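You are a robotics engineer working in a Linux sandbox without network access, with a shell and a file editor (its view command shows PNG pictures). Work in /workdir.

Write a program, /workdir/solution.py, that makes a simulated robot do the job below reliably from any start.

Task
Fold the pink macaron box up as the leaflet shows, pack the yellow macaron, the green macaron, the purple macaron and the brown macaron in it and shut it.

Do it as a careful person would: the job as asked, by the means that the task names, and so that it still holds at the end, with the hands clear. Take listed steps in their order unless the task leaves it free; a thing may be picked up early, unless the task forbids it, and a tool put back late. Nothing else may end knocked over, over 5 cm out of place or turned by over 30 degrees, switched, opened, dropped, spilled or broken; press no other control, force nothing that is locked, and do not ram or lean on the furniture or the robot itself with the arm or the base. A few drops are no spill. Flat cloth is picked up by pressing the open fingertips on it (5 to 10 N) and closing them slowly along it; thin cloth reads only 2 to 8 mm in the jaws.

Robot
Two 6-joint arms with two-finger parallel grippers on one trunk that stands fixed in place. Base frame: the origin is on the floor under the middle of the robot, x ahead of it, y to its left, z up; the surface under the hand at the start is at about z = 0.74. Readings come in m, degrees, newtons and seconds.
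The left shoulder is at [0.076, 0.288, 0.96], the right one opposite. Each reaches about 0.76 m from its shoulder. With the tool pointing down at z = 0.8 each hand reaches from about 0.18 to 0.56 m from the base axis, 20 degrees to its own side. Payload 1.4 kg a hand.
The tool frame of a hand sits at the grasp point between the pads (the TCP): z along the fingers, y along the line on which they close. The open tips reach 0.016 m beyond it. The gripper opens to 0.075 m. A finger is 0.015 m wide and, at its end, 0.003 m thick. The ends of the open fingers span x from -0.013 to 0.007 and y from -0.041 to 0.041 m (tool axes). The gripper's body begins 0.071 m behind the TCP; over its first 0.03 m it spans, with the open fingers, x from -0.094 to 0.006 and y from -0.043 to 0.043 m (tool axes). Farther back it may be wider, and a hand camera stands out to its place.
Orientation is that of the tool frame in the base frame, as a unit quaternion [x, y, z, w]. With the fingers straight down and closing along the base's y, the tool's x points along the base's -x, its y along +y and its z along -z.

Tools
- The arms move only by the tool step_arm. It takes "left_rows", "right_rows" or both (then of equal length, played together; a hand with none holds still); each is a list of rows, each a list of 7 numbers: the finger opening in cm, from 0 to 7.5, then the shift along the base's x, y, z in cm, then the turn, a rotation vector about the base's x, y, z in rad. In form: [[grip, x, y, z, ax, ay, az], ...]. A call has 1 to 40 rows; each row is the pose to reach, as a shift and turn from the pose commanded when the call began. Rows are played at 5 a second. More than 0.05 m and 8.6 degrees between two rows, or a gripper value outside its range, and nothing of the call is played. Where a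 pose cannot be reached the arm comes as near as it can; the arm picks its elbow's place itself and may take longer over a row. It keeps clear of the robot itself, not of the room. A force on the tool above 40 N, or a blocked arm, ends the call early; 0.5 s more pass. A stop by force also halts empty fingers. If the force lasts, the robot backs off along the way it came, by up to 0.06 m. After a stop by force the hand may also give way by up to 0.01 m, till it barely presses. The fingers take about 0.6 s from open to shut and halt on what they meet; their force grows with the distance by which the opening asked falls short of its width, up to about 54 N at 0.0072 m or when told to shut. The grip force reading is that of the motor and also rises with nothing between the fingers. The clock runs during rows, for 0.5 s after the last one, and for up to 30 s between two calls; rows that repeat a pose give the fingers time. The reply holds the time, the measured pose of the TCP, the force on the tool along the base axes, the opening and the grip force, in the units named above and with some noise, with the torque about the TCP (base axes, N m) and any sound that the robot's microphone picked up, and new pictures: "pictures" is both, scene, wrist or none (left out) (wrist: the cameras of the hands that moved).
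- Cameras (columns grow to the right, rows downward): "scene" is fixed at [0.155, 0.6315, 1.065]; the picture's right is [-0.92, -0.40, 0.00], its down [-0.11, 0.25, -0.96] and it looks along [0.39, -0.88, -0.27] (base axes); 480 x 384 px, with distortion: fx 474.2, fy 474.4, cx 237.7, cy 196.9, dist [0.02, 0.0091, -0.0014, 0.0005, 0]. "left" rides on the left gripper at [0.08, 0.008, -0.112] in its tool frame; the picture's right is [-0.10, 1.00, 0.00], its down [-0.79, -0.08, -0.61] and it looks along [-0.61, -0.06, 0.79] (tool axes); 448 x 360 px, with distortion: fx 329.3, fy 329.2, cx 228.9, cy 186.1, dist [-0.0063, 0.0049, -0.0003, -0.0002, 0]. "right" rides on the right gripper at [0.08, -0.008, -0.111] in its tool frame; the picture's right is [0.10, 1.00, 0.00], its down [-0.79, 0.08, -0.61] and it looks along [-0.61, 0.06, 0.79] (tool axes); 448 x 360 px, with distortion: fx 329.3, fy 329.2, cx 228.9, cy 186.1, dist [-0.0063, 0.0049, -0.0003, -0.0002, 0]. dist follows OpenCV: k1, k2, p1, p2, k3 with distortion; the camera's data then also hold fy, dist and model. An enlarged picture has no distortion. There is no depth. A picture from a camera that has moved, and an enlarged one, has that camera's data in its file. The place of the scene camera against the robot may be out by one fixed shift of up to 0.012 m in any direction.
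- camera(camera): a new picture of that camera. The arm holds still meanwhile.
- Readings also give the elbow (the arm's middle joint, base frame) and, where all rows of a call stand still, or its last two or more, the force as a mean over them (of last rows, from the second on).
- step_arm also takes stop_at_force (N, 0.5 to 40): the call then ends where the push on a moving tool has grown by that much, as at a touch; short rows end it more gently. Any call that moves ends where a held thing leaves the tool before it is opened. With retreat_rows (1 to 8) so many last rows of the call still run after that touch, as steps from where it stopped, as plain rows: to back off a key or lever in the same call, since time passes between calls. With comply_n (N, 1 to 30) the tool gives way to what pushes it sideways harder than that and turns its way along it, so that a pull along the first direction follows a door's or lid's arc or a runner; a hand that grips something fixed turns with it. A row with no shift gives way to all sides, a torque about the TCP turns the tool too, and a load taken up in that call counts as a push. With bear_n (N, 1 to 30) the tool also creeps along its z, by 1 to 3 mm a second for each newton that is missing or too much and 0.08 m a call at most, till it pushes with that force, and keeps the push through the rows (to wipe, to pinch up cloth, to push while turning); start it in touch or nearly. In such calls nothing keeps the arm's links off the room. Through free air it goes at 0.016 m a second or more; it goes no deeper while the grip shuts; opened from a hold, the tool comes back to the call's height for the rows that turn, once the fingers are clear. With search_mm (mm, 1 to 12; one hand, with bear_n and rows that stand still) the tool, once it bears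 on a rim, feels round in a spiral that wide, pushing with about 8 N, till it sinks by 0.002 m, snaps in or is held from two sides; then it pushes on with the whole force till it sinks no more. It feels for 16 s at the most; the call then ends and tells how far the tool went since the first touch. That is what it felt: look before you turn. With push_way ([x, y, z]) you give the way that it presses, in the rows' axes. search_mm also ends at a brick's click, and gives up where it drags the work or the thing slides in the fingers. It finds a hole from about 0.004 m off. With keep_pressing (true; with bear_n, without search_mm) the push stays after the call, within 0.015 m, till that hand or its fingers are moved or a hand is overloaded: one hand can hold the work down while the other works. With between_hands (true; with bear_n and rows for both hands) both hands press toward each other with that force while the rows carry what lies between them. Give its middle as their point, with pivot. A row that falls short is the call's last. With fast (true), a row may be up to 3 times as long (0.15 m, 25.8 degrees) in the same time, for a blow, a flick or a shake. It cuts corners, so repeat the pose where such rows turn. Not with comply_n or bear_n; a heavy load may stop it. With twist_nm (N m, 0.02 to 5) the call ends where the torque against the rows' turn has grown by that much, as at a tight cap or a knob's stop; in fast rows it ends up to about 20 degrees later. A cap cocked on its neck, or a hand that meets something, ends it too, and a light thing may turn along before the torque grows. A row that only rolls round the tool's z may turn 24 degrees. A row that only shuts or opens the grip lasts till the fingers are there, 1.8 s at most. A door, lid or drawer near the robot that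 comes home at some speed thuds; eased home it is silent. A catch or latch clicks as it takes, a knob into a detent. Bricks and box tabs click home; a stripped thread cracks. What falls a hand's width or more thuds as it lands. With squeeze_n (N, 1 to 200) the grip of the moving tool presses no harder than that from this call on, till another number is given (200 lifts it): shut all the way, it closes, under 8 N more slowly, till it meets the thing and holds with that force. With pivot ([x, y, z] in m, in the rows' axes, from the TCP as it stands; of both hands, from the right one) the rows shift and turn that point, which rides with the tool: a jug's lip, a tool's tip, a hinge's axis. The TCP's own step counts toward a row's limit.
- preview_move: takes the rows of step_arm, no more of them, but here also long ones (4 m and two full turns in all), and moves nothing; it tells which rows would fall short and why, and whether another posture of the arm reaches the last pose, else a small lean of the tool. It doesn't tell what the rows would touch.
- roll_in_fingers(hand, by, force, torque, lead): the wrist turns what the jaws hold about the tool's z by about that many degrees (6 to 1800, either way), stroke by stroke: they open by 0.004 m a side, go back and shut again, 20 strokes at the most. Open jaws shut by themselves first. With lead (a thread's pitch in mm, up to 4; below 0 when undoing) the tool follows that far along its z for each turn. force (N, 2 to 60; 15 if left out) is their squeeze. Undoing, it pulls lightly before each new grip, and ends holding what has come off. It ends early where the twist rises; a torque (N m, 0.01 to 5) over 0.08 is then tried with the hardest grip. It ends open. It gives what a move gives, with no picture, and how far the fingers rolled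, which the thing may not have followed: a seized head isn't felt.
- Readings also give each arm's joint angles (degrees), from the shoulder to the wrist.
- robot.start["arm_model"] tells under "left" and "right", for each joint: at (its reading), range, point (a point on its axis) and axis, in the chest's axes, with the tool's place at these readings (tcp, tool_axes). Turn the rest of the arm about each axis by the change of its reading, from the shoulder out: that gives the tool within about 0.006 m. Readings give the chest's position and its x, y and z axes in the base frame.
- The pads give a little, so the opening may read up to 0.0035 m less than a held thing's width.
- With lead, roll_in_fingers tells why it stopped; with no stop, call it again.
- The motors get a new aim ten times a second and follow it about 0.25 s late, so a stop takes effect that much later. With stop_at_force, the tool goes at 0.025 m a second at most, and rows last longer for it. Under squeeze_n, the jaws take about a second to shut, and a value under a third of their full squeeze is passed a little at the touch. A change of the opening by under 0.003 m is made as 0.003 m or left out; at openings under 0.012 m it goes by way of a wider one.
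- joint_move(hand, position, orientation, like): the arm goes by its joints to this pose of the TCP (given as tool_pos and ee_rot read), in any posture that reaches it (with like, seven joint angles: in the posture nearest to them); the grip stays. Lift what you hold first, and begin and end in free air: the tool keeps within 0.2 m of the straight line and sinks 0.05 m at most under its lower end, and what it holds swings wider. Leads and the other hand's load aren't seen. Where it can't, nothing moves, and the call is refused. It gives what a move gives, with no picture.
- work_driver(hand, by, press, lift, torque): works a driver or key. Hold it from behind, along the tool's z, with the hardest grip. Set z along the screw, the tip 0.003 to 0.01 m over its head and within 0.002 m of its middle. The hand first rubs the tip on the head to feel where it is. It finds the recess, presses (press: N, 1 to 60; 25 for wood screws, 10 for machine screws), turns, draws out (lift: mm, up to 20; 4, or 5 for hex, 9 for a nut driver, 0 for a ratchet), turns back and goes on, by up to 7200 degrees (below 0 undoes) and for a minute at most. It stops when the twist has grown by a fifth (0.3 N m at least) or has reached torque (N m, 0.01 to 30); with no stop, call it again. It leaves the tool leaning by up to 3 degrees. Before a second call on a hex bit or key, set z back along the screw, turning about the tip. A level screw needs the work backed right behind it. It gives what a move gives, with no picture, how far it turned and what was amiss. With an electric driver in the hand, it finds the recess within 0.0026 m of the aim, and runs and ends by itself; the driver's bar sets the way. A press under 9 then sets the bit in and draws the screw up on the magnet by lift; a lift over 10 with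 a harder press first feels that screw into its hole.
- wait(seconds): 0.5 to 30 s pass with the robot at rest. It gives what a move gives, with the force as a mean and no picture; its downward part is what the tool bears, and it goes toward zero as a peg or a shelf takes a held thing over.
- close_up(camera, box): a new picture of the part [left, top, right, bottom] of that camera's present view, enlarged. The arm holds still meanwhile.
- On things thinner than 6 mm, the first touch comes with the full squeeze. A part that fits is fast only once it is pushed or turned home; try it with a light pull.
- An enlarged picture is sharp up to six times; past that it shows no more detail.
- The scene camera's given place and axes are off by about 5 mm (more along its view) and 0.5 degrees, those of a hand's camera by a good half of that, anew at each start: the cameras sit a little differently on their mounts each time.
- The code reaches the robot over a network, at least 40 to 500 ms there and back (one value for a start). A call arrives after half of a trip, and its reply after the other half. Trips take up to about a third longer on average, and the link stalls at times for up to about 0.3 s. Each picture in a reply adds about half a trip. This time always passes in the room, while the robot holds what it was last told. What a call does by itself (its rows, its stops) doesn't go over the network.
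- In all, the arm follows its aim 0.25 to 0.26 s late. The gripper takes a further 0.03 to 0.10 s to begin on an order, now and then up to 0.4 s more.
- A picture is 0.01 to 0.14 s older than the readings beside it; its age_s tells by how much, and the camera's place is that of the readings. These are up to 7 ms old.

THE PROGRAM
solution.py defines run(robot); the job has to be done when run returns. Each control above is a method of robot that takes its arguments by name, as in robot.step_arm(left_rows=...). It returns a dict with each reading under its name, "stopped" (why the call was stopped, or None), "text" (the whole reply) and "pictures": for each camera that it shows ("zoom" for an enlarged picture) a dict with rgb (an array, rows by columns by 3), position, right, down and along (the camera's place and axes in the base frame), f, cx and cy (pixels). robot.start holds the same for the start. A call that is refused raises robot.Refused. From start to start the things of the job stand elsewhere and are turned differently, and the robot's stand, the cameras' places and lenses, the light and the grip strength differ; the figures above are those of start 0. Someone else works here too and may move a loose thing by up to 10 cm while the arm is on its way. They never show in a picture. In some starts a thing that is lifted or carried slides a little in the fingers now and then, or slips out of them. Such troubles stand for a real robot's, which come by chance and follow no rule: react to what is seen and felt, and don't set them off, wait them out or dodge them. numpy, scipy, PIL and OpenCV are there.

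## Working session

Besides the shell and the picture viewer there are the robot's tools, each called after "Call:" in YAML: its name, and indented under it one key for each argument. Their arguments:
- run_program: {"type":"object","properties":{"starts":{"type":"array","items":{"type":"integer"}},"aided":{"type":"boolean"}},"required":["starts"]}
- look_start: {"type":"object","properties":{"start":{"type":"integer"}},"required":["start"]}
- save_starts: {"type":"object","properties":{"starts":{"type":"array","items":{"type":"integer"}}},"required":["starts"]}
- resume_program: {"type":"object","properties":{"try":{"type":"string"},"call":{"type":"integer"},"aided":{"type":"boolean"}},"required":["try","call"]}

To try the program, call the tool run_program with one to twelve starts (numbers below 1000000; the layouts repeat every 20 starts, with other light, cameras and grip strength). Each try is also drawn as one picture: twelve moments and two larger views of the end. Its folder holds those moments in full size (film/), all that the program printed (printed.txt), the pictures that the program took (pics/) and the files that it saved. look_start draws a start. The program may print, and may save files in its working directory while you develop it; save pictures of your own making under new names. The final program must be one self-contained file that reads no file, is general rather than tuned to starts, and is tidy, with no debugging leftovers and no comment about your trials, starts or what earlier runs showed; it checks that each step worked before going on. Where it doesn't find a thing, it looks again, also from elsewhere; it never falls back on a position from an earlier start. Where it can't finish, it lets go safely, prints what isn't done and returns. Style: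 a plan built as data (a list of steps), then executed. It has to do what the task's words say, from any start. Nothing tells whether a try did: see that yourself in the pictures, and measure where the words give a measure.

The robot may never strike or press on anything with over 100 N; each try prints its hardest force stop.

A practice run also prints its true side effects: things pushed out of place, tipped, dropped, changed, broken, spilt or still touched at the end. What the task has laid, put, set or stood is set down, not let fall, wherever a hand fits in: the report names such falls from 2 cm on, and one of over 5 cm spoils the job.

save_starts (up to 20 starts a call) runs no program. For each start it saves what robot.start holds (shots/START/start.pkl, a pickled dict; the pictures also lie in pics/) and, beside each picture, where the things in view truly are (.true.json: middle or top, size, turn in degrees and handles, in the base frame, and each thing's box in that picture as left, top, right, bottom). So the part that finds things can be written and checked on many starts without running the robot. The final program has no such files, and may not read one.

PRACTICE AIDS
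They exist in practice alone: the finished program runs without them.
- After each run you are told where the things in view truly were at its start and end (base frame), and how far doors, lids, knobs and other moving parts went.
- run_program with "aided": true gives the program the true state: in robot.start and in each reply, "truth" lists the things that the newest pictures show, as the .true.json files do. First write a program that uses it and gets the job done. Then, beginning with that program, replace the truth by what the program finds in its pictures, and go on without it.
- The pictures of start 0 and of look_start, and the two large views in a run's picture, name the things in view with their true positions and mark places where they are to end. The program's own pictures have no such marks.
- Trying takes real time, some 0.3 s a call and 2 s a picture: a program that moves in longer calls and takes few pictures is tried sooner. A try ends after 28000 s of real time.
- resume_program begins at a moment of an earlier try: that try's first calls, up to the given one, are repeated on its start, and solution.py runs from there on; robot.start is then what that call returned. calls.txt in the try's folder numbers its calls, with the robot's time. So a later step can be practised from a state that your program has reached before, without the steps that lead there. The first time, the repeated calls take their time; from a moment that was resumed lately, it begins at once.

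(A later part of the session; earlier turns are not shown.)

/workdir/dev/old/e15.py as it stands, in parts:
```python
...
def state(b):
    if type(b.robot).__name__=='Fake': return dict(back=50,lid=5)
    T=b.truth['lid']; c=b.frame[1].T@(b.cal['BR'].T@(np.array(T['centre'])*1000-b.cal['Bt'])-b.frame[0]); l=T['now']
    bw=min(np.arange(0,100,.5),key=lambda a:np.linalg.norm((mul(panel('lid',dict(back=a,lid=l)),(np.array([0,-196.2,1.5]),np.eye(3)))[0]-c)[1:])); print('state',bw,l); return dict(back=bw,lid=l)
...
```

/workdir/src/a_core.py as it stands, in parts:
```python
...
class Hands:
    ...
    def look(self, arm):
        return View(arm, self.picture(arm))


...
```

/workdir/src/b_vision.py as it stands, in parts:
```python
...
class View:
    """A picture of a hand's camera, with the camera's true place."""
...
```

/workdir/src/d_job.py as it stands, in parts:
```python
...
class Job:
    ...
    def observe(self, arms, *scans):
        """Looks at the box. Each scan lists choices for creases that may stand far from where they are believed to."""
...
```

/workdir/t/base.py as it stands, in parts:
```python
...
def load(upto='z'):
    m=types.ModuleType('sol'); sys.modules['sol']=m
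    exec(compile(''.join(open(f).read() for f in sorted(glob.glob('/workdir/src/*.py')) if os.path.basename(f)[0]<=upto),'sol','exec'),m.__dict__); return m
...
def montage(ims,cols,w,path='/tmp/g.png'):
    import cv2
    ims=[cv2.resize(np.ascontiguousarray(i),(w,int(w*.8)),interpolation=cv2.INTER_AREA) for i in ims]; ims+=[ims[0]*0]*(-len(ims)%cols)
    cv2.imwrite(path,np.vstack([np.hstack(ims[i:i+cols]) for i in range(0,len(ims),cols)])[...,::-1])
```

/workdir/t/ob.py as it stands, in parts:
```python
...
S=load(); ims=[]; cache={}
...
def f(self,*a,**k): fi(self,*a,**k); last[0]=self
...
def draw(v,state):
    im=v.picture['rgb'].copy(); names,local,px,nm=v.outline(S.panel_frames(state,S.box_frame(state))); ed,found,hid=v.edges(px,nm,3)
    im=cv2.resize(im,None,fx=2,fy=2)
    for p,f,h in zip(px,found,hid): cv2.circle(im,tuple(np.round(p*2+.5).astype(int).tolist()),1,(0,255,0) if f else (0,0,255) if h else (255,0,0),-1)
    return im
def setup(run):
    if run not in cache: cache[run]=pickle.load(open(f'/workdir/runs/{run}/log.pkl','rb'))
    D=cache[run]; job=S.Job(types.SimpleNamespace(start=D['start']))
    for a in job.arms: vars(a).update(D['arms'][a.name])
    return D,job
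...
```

```bash
cd /workdir; t/lg 086_start42 | grep -E "MOVED|OBS|==|try|TROUBLE|!|set_down|touch" | cut -c1-170 | head -70; t/lg 086_start42 | sed -n '/== 25/,$p' | cut -c1-170
```

```text
500 == 21 pack the yellow macaron t=0
511 OBS 0 153 0.78 x=345(332) y=-82(-85) yaw=0(-1) rid=84(91) inn=96(88) bac=32 nw=94(95) 0s
523 MOVED? False gain 31 of 4533 d -3 -3 2
528 touch l aim [27 -30 22] off [-1.5 -0.8 -0.3] felt [0 0 -1] w45.5 g3 T0.9
529 touch l aim [27 -30 20] off [-1.7 -1.4 0.4] felt [0 -1 -1] w45.5 g4 T1.0
530 touch l aim [27 -30 18.8] off [-2.1 -1 -0.6] felt [2 -3 -1] w45.5 g3 T-0.2
531 touch l aim [27 -30 17.6] off [-1.3 -1 -0.6] felt [1 0 -1] w45.5 g4 T0.8
532 touch l aim [27 -30 16.4] off [-1.4 -1.2 -1.7] felt [4 -5 -1] w45.5 g4 T-0.5
533 touch l aim [27 -30 15.2] off [-1.1 -0.8 -1.6] felt [4 -5 -0] w45.5 g3 T-0.7
534 touch l aim [27 -30 14] off [-1.4 -1 -2 ] felt [0 0 0] w45.5 g4 T0.4
535 touch l aim [27 -30 12.8] off [-1.6 -0.7 -2.7] felt [-2 5 0] w45.5 g3 T1.4
536 touch l aim [27 -30 11.6] off [-2.2 -1.6 -2 ] felt [5 -6 -0] w45.5 g3 T-1.0
537 touch l aim [27 -30 10.4] off [-1.2 -1 -1 ] felt [2 -2 -1] w45.5 g3 T0.4
538 set_down l aim [27 -30 10.4] off [-1.5 -1.7 -0.9] felt [1 -1 -1] w54.5 g0 T0.4
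539 set_down l aim [27 -30 60] off [-0.3 -3 0.1] felt [0 -1 2] w54.5 g0 T-1.7
540 set_down l aim [27 -30 60] off [0.1 -2.5 0.4] felt [-1 0 2] w75.1 g0 T-1.1
545 OBS 1 168 0.93 x=342(332) y=-84(-85) yaw=0(-1) rid=84(91) inn=96(88) 0s
545 == 22 pack the green macaron t=979
550 OBS 2 152 0.75 x=346(332) y=-84(-85) yaw=-1(-1) nbe=85(89) rid=84(91) inn=96(88) bac=29(35) fw=100(95) nw=98(95) 0s
562 MOVED? False gain 426 of 1786 d -29 -9 11
566 touch r aim [28.8 25.6 22.8] off [-2.5 -0.2 -0.6] felt [0 -1 -0] w44.9 g4 T0.6
567 touch r aim [28.8 25.6 20.8] off [-1.7 -0.1 -0.9] felt [1 0 -0] w44.9 g5 T0.5
568 touch r aim [28.8 25.6 19.6] off [-1.4 -0.5 -1.4] felt [0 -0 -0] w44.9 g5 T0.6
569 touch r aim [28.8 25.6 18.4] off [-1.4 -1.1 -2.1] felt [2 1 -1] w44.9 g5 T0.2
570 touch r aim [28.8 25.6 17.2] off [-1.7 -0.8 -1 ] felt [0 -0 -3] w44.9 g5 T1.5
571 touch r aim [28.8 25.6 16 ] off [-1.7 -0.8 0.2] felt [1 -0 -3] w44.9 g4 T1.6
572 touch r aim [28.8 25.6 14.8] off [-1.6 -0.9 0.7] felt [2 0 -6] w44.9 g4 T2.3
573 set_down r aim [28.8 25.6 14.8] off [-1 -0.3 -0.9] felt [0 -0 -2] w53.9 g0 T1.0
574 set_down r aim [28.8 25.6 60 ] off [0.4 -0.4 -0.1] felt [1 -0 2] w53.9 g0 T-1.2
575 set_down r aim [28.8 25.6 60 ] off [0.1 -0.6 -0.2] felt [0 -1 1] w74.8 g0 T-0.7
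580 OBS 3 104 0.66 x=335(324) y=-87(-89) yaw=5(4) nbe=85(88) rid=84(91) inn=96(88) bac=26(30) fw=103(95) nw=98(95) 0s
580 == 23 pack the purple macaron t=1033
585 OBS 4 162 0.74 x=336(324) y=-87(-89) yaw=5(4) nbe=83(88) rid=84(91) inn=96(88) bac=25(30) fw=105(95) nw=98(95) 0s
597 MOVED? False gain 75 of 4583 d -10 -3 8
601 touch r aim [-27 -30 22] off [-0.2 0.3 -1.7] felt [1 -1 -1] w44.7 g7 T0.5
602 touch r aim [-27 -30 20] off [0.3 -0.2 -1.4] felt [0 0 0] w44.7 g7 T0.3
603 touch r aim [-27 -30 18.8] off [-0 -0.7 -1.2] felt [0 -1 0] w44.7 g6 T0.4
604 touch r aim [-27 -30 17.6] off [-1.1 0.2 -0.9] felt [1 0 -0] w44.7 g7 T0.3
605 touch r aim [-27 -30 16.4] off [-0.9 0.2 -0.7] felt [1 0 -0] w44.7 g7 T0.3
606 touch r aim [-27 -30 15.2] off [-1.2 -0.4 -0.5] felt [1 0 -1] w44.7 g7 T0.6
607 touch r aim [-27 -30 14] off [-3.3 0.2 -1.3] felt [1 0 -3] w44.9 g5 T1.1
608 touch r aim [-27 -30 12.8] off [-3.4 0.2 -0.1] felt [2 1 -3] w44.9 g5 T0.9
609 touch r aim [-27 -30 11.6] off [-3.7 -0.2 -1 ] felt [1 -0 -3] w44.9 g5 T1.1
610 touch r aim [-27 -30 10.4] off [-4.3 0.5 -0.4] felt [0 -1 -2] w44.9 g5 T1.1
611 set_down r aim [-27 -30 10.4] off [-2.6 0.6 -1.4] felt [2 1 0] w53.9 g0 T-0.1
612 set_down r aim [-27 -30 60] off [0.1 1.5 1 ] felt [1 0 0] w53.9 g0 T-0.7
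613 set_down r aim [-27 -30 60] off [-0.1 2 1.4] felt [2 1 -1] w74.8 g0 T-0.6
618 OBS 5 168 0.76 x=337(324) y=-86(-89) yaw=4(4) nbe=81(88) rid=84(91) inn=96(88) bac=26(30) fw=105(95) nw=98(95) 0s
618 == 24 pack the brown macaron t=1089
623 OBS 6 168 0.74 x=337(324) y=-88(-89) yaw=4(4) nbe=79(88) rid=84(91) inn=96(88) bac=26(30) fw=106(95) nw=98(95) 0s
634 MOVED? False gain 21 of 2401 d -3 0 2
637 touch r aim [-27 26 22] off [-0.8 -0 -0.3] felt [0 -0 -1] w45.5 g2 T0.8
638 touch r aim [-27 26 20] off [-0.2 -0.2 -0.9] felt [1 -1 -1] w45.5 g3 T0.5
639 touch r aim [-27 26 18.8] off [-0 -0 -1] felt [1 -1 -0] w45.5 g3 T0.5
640 touch r aim [-27 26 17.6] off [-0.5 -0.1 -1.6] felt [2 1 1] w45.5 g3 T-0.1
641 touch r aim [-27 26 16.4] off [-0.5 0.3 -0.7] felt [1 0 -0] w45.5 g4 T0.2
642 touch r aim [-27 26 15.2] off [-0.5 -0 -1.8] felt [1 0 -0] w45.5 g3 T0.2
643 touch r aim [-27 26 14] off [-0.8 0.1 -1.4] felt [3 1 -2] w45.5 g3 T0.4
644 touch r aim [-27 26 12.8] off [-0.9 -0.1 -0.7] felt [2 0 -2] w45.5 g3 T0.6
645 touch r aim [-27 26 11.6] off [-2.2 0.4 -0.6] felt [1 -1 -2] w45.5 g3 T1.0
646 touch r aim [-27 26 10.4] off [-2.6 0.6 -0.1] felt [2 -0 -4] w45.5 g2 T1.2
647 set_down r aim [-27 26 10.4] off [-2.4 0.5 -0.2] felt [1 -1 -3] w54.5 g0 T1.1
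648 set_down r aim [-27 26 60] off [-0.3 3.4 -0.2] felt [0 1 1] w54.5 g0 T-0.8
649 set_down r aim [-27 26 60] off [0.1 2.4 0.5] felt [-1 -2 0] w75.1 g0 T-0.2
654 OBS 7 162 0.75 x=337(324) y=-87(-89) yaw=4(4) nbe=77(88) rid=84(91) inn=96(88) bac=26(30) fw=107(95) nw=98(95) 0s
654 == 25 shut the lid t=1143
659 OBS 8 171 0.93 x=334(324) y=-88(-89) yaw=5(4) fbe=92 rid=84(91) inn=96(88) bac=35 lid=2(-1) fw=104 nw=98(95) 0s
661 MOVED? False gain 14 of 1200 d -3 0 0
686 OBS 9 307 0.76 x=341(336) y=78(78) yaw=1(-1) fbe=83 nbe=84 rid=84(90) inn=96(89) bac=84 lid=84(83) fw=106(93) nw=98(95) fla=86(92) 1s
686 -- try 2
654 == 25 shut the lid t=1143
659 OBS 8 171 0.93 x=334(324) y=-88(-89) yaw=5(4) fbe=92 rid=84(91) inn=96(88) bac=35 lid=2(-1) fw=104 nw=98(95) 0s
660 take_box l aim [-0 73 85] off [-1.8 -2.6 -0.7] felt [4 -5 -1] w35.7 g0 T-0.8
661 MOVED? False gain 14 of 1200 d -3 0 0
662 take_box l aim [0 73 30] off [0 -0.4 -1.4] felt [4 -4 1] w9.0 g34 T-0.8
663 carry_box l aim [-0 74.6 33.2] off [-0.3 4.3 -1.9] felt [-3 3 4] w9.0 g34 T-0.5
664 carry_box l aim [0 73 30] off [2.2 -0.7 -0.5] felt [3 -2 -1] w9.0 g34 T-0.6
667 shut_lid r aim [-0 -234.6 53.8] off [-1.4 2.3 -1.7] felt [-0 -1 -2] w0.0 g41 T0.5
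668 shut_lid r aim [-0 -160.3 53.2] off [-6.2 -0.2 5.3] felt [1 2 -6] w0.0 g41 T1.2
669 shut_lid r aim [-0 -68 96.7] off [0.9 2.3 -0.5] felt [1 0 4] ff [0 2.9 -0.9] w0.0 g41 T-1.0
670 shut_lid r aim [0 -59.1 94.6] off [-0.5 1.3 -1.7] felt [-0 1 3] ff [0 4 -2] w0.0 g40 T-0.8
671 shut_lid l aim [0 70 39.6] off [-1.4 2.5 -3.5] felt [2 -3 -3] ff [0 -2 0] w23.8 g1 T0.1
672 shut_lid r aim [0 -33.5 71.4] off [0.6 3.1 0.2] felt [3 3 -3] ff [0 1.9 -4.6] w0.0 g40 T0.7
673 shut_lid l aim [-0 68.9 37.6] off [0.1 2.1 -2.2] felt [-0 -2 4] w23.5 g0 T-1.2
673 shut_lid r aim [0 -33.5 71.4] off [0.3 2.9 1.5] felt [3 5 -8] ff [0 2.2 -5.6] w0.0 g41 T2.3
674 shut_lid l aim [-0 68.7 35.4] off [-0.2 1.8 -1.1] felt [1 -2 3] w20.3 g0 T-0.9
674 shut_lid r aim [0 -33.5 71.4] off [0.9 3.6 1.1] felt [1 3 -6] ff [0 3.6 -6.5] w0.0 g41 T2.2
675 shut_lid l aim [-0 69.1 33.2] off [0.1 1.7 0.4] felt [1 -1 3] w20.3 g0 T-1.1
675 shut_lid r aim [-0 -32.8 69.9] off [2 4.7 1 ] felt [-0 1 -5] ff [0 3.7 -7.5] w0.0 g40 T2.3
676 shut_lid l aim [0 69.5 32.4] off [-0.7 2.6 -1 ] felt [2 -3 -1] w17.1 g0 T-0.3
676 shut_lid r aim [-0 -30.9 65.2] off [1.1 3.5 2.8] felt [-0 5 -13] ff [0 3.4 -9.7] w0.0 g41 T4.8
677 shut_lid l aim [0 69.1 33.2] off [-0.1 4.5 -1.5] felt [-4 0 4] w19.7 g0 T-0.4
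677 shut_lid r aim [-0 -29.9 62 ] off [1.4 5.4 2.7] felt [-0 3 -12] ff [0 2.9 -10.8] w0.0 g41 T4.8
678 shut_lid l aim [0 96.9 87.9] off [-0.5 -2.1 -0.4] felt [-1 -1 0] w20.0 g0 T-0.6
678 shut_lid r aim [0 -29.5 60.3] off [0.9 5 0.3] felt [2 3 -6] ff [0 3.1 -7.9] w0.0 g41 T1.9
679 shut_lid r aim [-0 -28.5 53.7] off [0.9 11 8.5] felt [-1 4 -20] ff [0 2 -12] w0.0 g40 T8.7
680 shut_lid r aim [0 -28.5 113.7] off [1.4 0.3 0.6] felt [-1 1 -0] w0.0 g41 T-0.4
686 OBS 9 307 0.76 x=341(336) y=78(78) yaw=1(-1) fbe=83 nbe=84 rid=84(90) inn=96(89) bac=84 lid=84(83) fw=106(93) nw=98(95) fla=86(92) 1s
686 -- try 2
691 OBS 10 200 0.85 x=343(336) y=79(78) yaw=1(-1) rid=84(90) inn=96(89) fw=107(93) nw=98(95) fla=84(92) 0s
692 take_box l aim [-0 73 85] off [-0.4 -0.9 -2.3] felt [3 -2 -1] w36.0 g0 T-0.2
693 MOVED? False gain 0 of 3308 d 0 0 0
694 ! stopped in row 5 (left hand): the force on the tool passed its limit at 40 N (the readings are from after the stop); the commanded pose is now the measured one
694 take_box l aim [-3.1 73.4 69.5] off [0 0 0] felt [1 -1 -6] w36.0 g0 T1.4
694 TROUBLE the move was stopped: stopped in row 5 (left hand): the force on the tool passed its limit at 40 N (the readings are from after the stop); the commanded pose 
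695 back_off r aim [-39.9 -407 222.3] off [-0 0 -0] felt [-0 0 -0] w75.1 g0 T0.0
696 back_off r aim [-49.9 -417.3 290.2] off [1.7 -0.5 1.2] felt [-1 0 -1] w75.1 g0 T-0.3
697 withdraw r aim [-49.9 -350 300.2] off [1.4 -0 0.7] felt [-2 0 0] w75.1 g0 T-0.5
702 back_off l aim [-3.1 73.4 69.5] off [-1.4 1 0.3] felt [-2 1 -1] w48.1 g0 T0.7
703 back_off l aim [-2.4 73.5 139.5] off [-2.7 2.8 -0 ] felt [-1 -1 1] w48.1 g0 T-0.7
709 OBS 11 395 0.96 x=341(335) y=76(77) yaw=1(-1) rid=84(90) inn=96(89) bac=88 fw=112 fla=84(91) 0s
715 OBS 12 318 0.80 x=342(335) y=76(77) yaw=1(-1) rid=84(90) inn=96(89) fw=114(88) nw=98(94) fla=83(91) 1s
715 -- try 3
720 OBS 13 206 0.85 x=342(335) y=77(77) yaw=1(-1) fbe=74 rid=84(90) inn=96(89) fw=116(88) nw=98(94) fla=82(91) 0s
721 take_box l aim [-0 73 85] off [0.3 -0.6 -0.3] felt [1 -1 -1] w36.0 g0 T-0.1
722 MOVED? False gain 0 of 3264 d 0 0 0
723 take_box l aim [0 73 30] off [-7.9 -1.9 8.9] felt [-3 -1 -28] w11.0 g28 T9.0
724 carry_box l aim [-0 74.6 33.2] off [-4.5 -2.9 8.4] felt [-3 -1 -20] w9.0 g29 T6.5
725 carry_box l aim [0 73 30] off [-7.7 4.4 10.3] felt [-3 -4 -31] w9.0 g29 T8.5
728 shut_lid r aim [-0 -234.6 53.8] off [-1.5 -0.6 -3.8] felt [-0 -2 -3] w0.0 g41 T0.7
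729 shut_lid r aim [-0 -160.3 53.2] off [1.3 -0.8 -1.8] felt [-2 -2 -4] w0.0 g40 T1.1
730 shut_lid r aim [-0 -68 96.7] off [-0.9 2 2.6] felt [-0 -1 4] ff [0 2.9 -0.9] w0.0 g41 T-1.1
731 shut_lid r aim [0 -59.1 94.6] off [-2.3 2.5 2.1] felt [2 1 2] ff [0 4 -2] w0.0 g40 T-0.5
732 shut_lid l aim [0 70 39.6] off [0.8 -2.9 3.1] felt [0 -0 -3] ff [0 -2 0] w25.2 g0 T0.4
733 shut_lid r aim [0 -33.5 71.4] off [-2.4 -2.4 -5 ] felt [4 3 -1] ff [0 1.9 -4.6] w0.0 g41 T-0.3
734 shut_lid l aim [-0 68.9 37.6] off [0.8 -0.4 0.9] felt [-1 -0 3] w25.2 g0 T-0.6
734 shut_lid r aim [0 -33.5 71.4] off [-0.7 -2.4 -6.3] felt [2 2 -1] ff [0 2.2 -5.6] w0.0 g41 T0.0
735 shut_lid l aim [-0 68.7 35.4] off [-0 -3.1 2.9] felt [-1 -0 1] w22.3 g1 T-0.1
735 shut_lid r aim [0 -33.5 71.4] off [-1.2 -0.9 -6.2] felt [4 3 -1] ff [0 3.6 -6.5] w0.0 g41 T-0.4
736 shut_lid l aim [-0 69.1 33.2] off [-0.4 -5.2 5.7] felt [-1 -3 -7] w19.4 g1 T2.2
736 shut_lid r aim [-0 -32.8 69.9] off [2.7 0.6 -5.8] felt [-2 -2 0] ff [0 3.7 -7.5] w0.0 g41 T0.5
737 shut_lid l aim [0 69.5 32.4] off [-0.8 -5.1 6.2] felt [1 -4 -15] w19.4 g1 T4.0
737 shut_lid r aim [-0 -30.9 65.2] off [1.6 -3.1 -8.3] felt [-1 -1 -1] ff [0 3.4 -9.7] w0.0 g40 T0.9
738 shut_lid l aim [0 69.1 33.2] off [-0.8 -5.2 5.7] felt [-4 -0 -7] w19.4 g1 T2.6
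738 shut_lid r aim [-0 -29.9 62 ] off [-2.2 -6.6 -12.1] felt [3 2 -1] ff [0 2.9 -10.8] w0.0 g41 T0.2
739 shut_lid l aim [0 96.9 87.9] off [-0.3 -1.7 0.9] felt [-3 0 -0] w19.4 g0 T-0.3
739 shut_lid r aim [0 -29.5 60.3] off [-2 -2.3 -7.3] felt [3 2 -1] ff [0 3.1 -7.9] w0.0 g41 T-0.1
740 shut_lid r aim [-0 -28.5 53.7] off [1.9 1.7 -3.5] felt [1 1 -8] ff [0 2 -12] w0.0 g41 T3.6
741 shut_lid r aim [0 -28.5 113.7] off [1.5 -1 -1.2] felt [-1 1 0] w0.0 g41 T-0.7
747 OBS 14 342 0.82 x=341(335) y=64(65) yaw=2(0) fbe=81 rid=84(89) inn=96(90) bac=86 fw=118(88) nw=98(94) 1s
747 END x=335 y=65 bac~30 inn=90 nbe~88 rid=89 ffe=90 fro=89 nea=90 lid=93 nw=94 fbe~89 nfe=90 fla=86 far~90 fw=88
```

```bash
cd /workdir; t/lg 086_start42 | awk '$1>=556 && $1<=566 || $1==580 || $1==654' | cut -c1-170; cd t; python3 - <<'E'
from base import *
import cv2
D=pickle.load(open('/workdir/runs/086_start42/log.pkl','rb'))
ims=[p['rgb'] for p in D['pics'] if p['n'] in (523,562,597,634,580,654)]
montage(ims,3,448)
E
```

```text
556 steer r aim [549.2 27.6 36 ] off [1 1.3 0.3] felt [7 5 -2] w69.0 g0 T-0.9
557 steer r aim [549.2 27.6 12.5] off [0.5 2.2 -0.7] felt [-0 -0 -1] w69.0 g0 T0.9
558 steer r aim [548.8 26.1 13 ] off [0 1.3 -1.9] felt [-8 -6 3] w69.0 g0 T0.9
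559 pick_macaron r aim [548.8 26.1 13 ] off [1.1 2.3 -0 ] felt [-5 -4 3] w44.9 g4 T0.4
560 pick_macaron r aim [549.2 27.6 62 ] off [-0.2 2.9 -3.1] felt [-0 0 3] w44.9 g5 T-2.0
561 pack_macaron r aim [27 26 62] off [-2.3 0.3 -1.1] felt [-4 -3 3] w44.9 g4 T0.3
562 MOVED? False gain 426 of 1786 d -29 -9 11
563 steer r aim [27 26 43] off [-0.6 1.5 -1.1] felt [2 1 -2] w44.9 g4 T0.7
564 steer r aim [27 26 24] off [-2.5 0.6 -1.2] felt [1 -1 -1] w44.9 g5 T0.5
565 steer r aim [28.8 25.6 24.8] off [-2.9 -0.4 -1.7] felt [1 0 -1] w44.9 g4 T-0.1
566 touch r aim [28.8 25.6 22.8] off [-2.5 -0.2 -0.6] felt [0 -1 -0] w44.9 g4 T0.6
580 OBS 3 104 0.66 x=335(324) y=-87(-89) yaw=5(4) nbe=85(88) rid=84(91) inn=96(88) bac=26(30) fw=103(95) nw=98(95) 0s
580 mac yellow 0.89 [369.8 -115 ] true [357 -117 14]
580 mac green 0.94 [383.8 -53.9] true [367 -61 27]
580 mac purple 0.89 [552 -51.7] true [538 -59 17]
580 mac brown 0.80 [556.3 -132.2] true [540 -139 17]
580 == 23 pack the purple macaron t=1033
654 OBS 7 162 0.75 x=337(324) y=-87(-89) yaw=4(4) nbe=77(88) rid=84(91) inn=96(88) bac=26(30) fw=107(95) nw=98(95) 0s
654 mac yellow 0.90 [370.4 -115.4] true [358 -117 14]
654 mac green 0.96 [384.2 -54.5] true [367 -61 26]
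654 mac purple 0.96 [307.6 -118.7] true [296 -119 14]
654 mac brown 0.89 [305.6 -63 ] true [294 -63 14]
654 == 25 shut the lid t=1143
```

View /tmp/g.png

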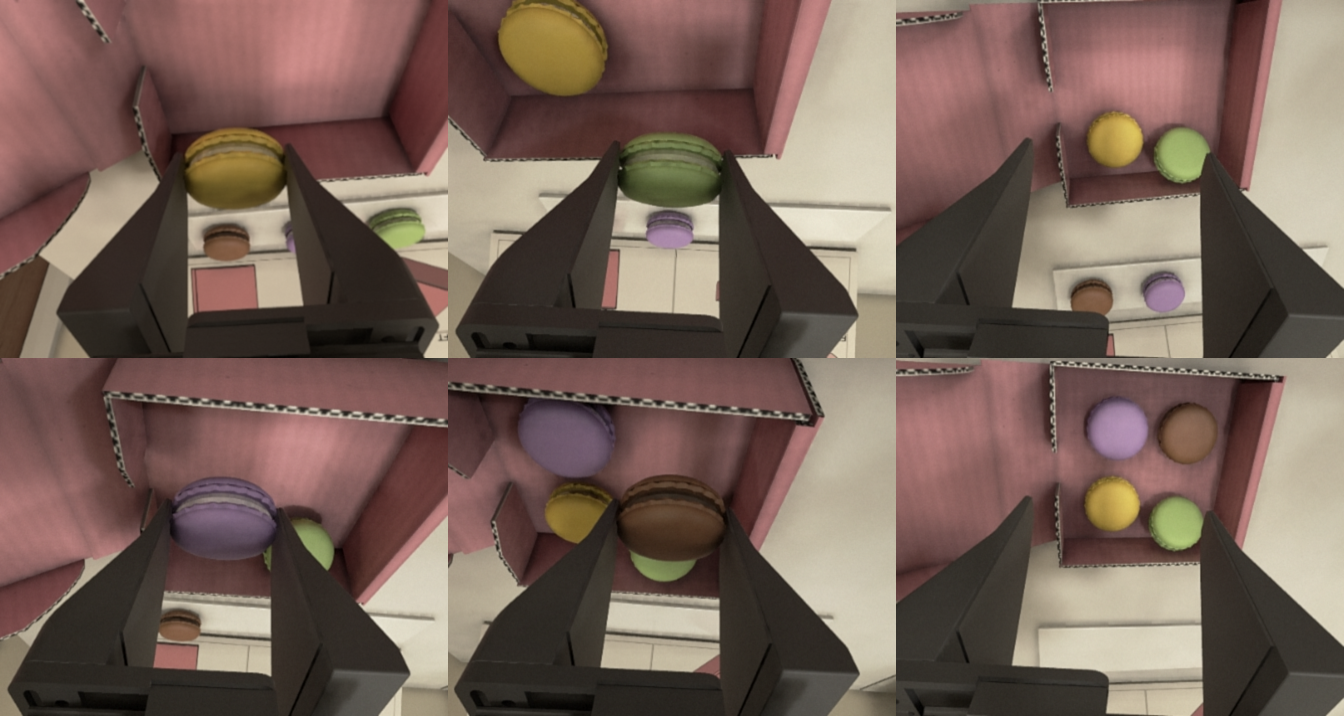

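```bash
cd /workdir/t; cat > /tmp/h.py <<'E'
import sys; sys.path.insert(0,'/workdir/t')
from ob import *
D,job=setup(sys.argv[1]); job.fixed=list(S.TRAY)
for n in map(int,sys.argv[2:]):
    p=[p for p in D['pics'] if p['n']==n][0]; prev=[o for o in D['obs'] if o['n']<n][-1]; nxt=[o for o in D['obs'] if o['n']>n][0]
    job.box=dict(prev['after'],**S.TRAY); arm=getattr(job,p['arm']); job.hands.look=lambda a:S.View(a,p)
    try: job.observe([arm])
    except S.Trouble as e: print(e)
    F=last[0]; f=lambda b:'%.1f %.1f %.1f'%(b['x'],b['y'],b['yaw'])
    print(n,F.count,'%.2f'%F.share,'prev',f(prev['after']),'now',f(job.box),'next',f(nxt['after']),'truth',f(prev['truth']),'>',f(nxt['truth']),'z %.1f'%F.state['z'])
    ims.append(draw(job.hands.look(arm),F.state))
montage(ims,3,520)
E
python3 /tmp/h.py 086_start42 523 562 597 634 661
```

```text
523 64.0 0.80 prev 345.1 -82.4 0.2 now 343.5 -84.5 0.9 next 341.6 -83.8 0.2 truth 332.0 -85.0 -1.0 > 332.0 -85.0 -1.0 z 0.5
562 45.0 0.80 prev 345.5 -84.2 -0.6 now 319.5 -90.9 8.0 next 335.0 -87.3 5.0 truth 332.0 -85.0 -1.0 > 324.0 -89.0 4.0 z 0.4
597 104.0 0.72 prev 335.8 -87.3 4.7 now 334.2 -88.0 5.5 next 336.5 -86.5 4.5 truth 324.0 -89.0 4.0 > 324.0 -89.0 4.0 z 0.5
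634 95.0 0.79 prev 337.3 -88.1 4.3 now 335.8 -88.4 4.7 next 336.6 -87.1 4.5 truth 324.0 -89.0 4.0 > 324.0 -89.0 4.0 z 0.5
661 75.0 0.90 prev 334.2 -88.1 5.4 now 334.2 -87.4 5.0 next 340.9 77.5 1.0 truth 324.0 -89.0 4.0 > 336.0 78.0 -1.0 z 0.6
```

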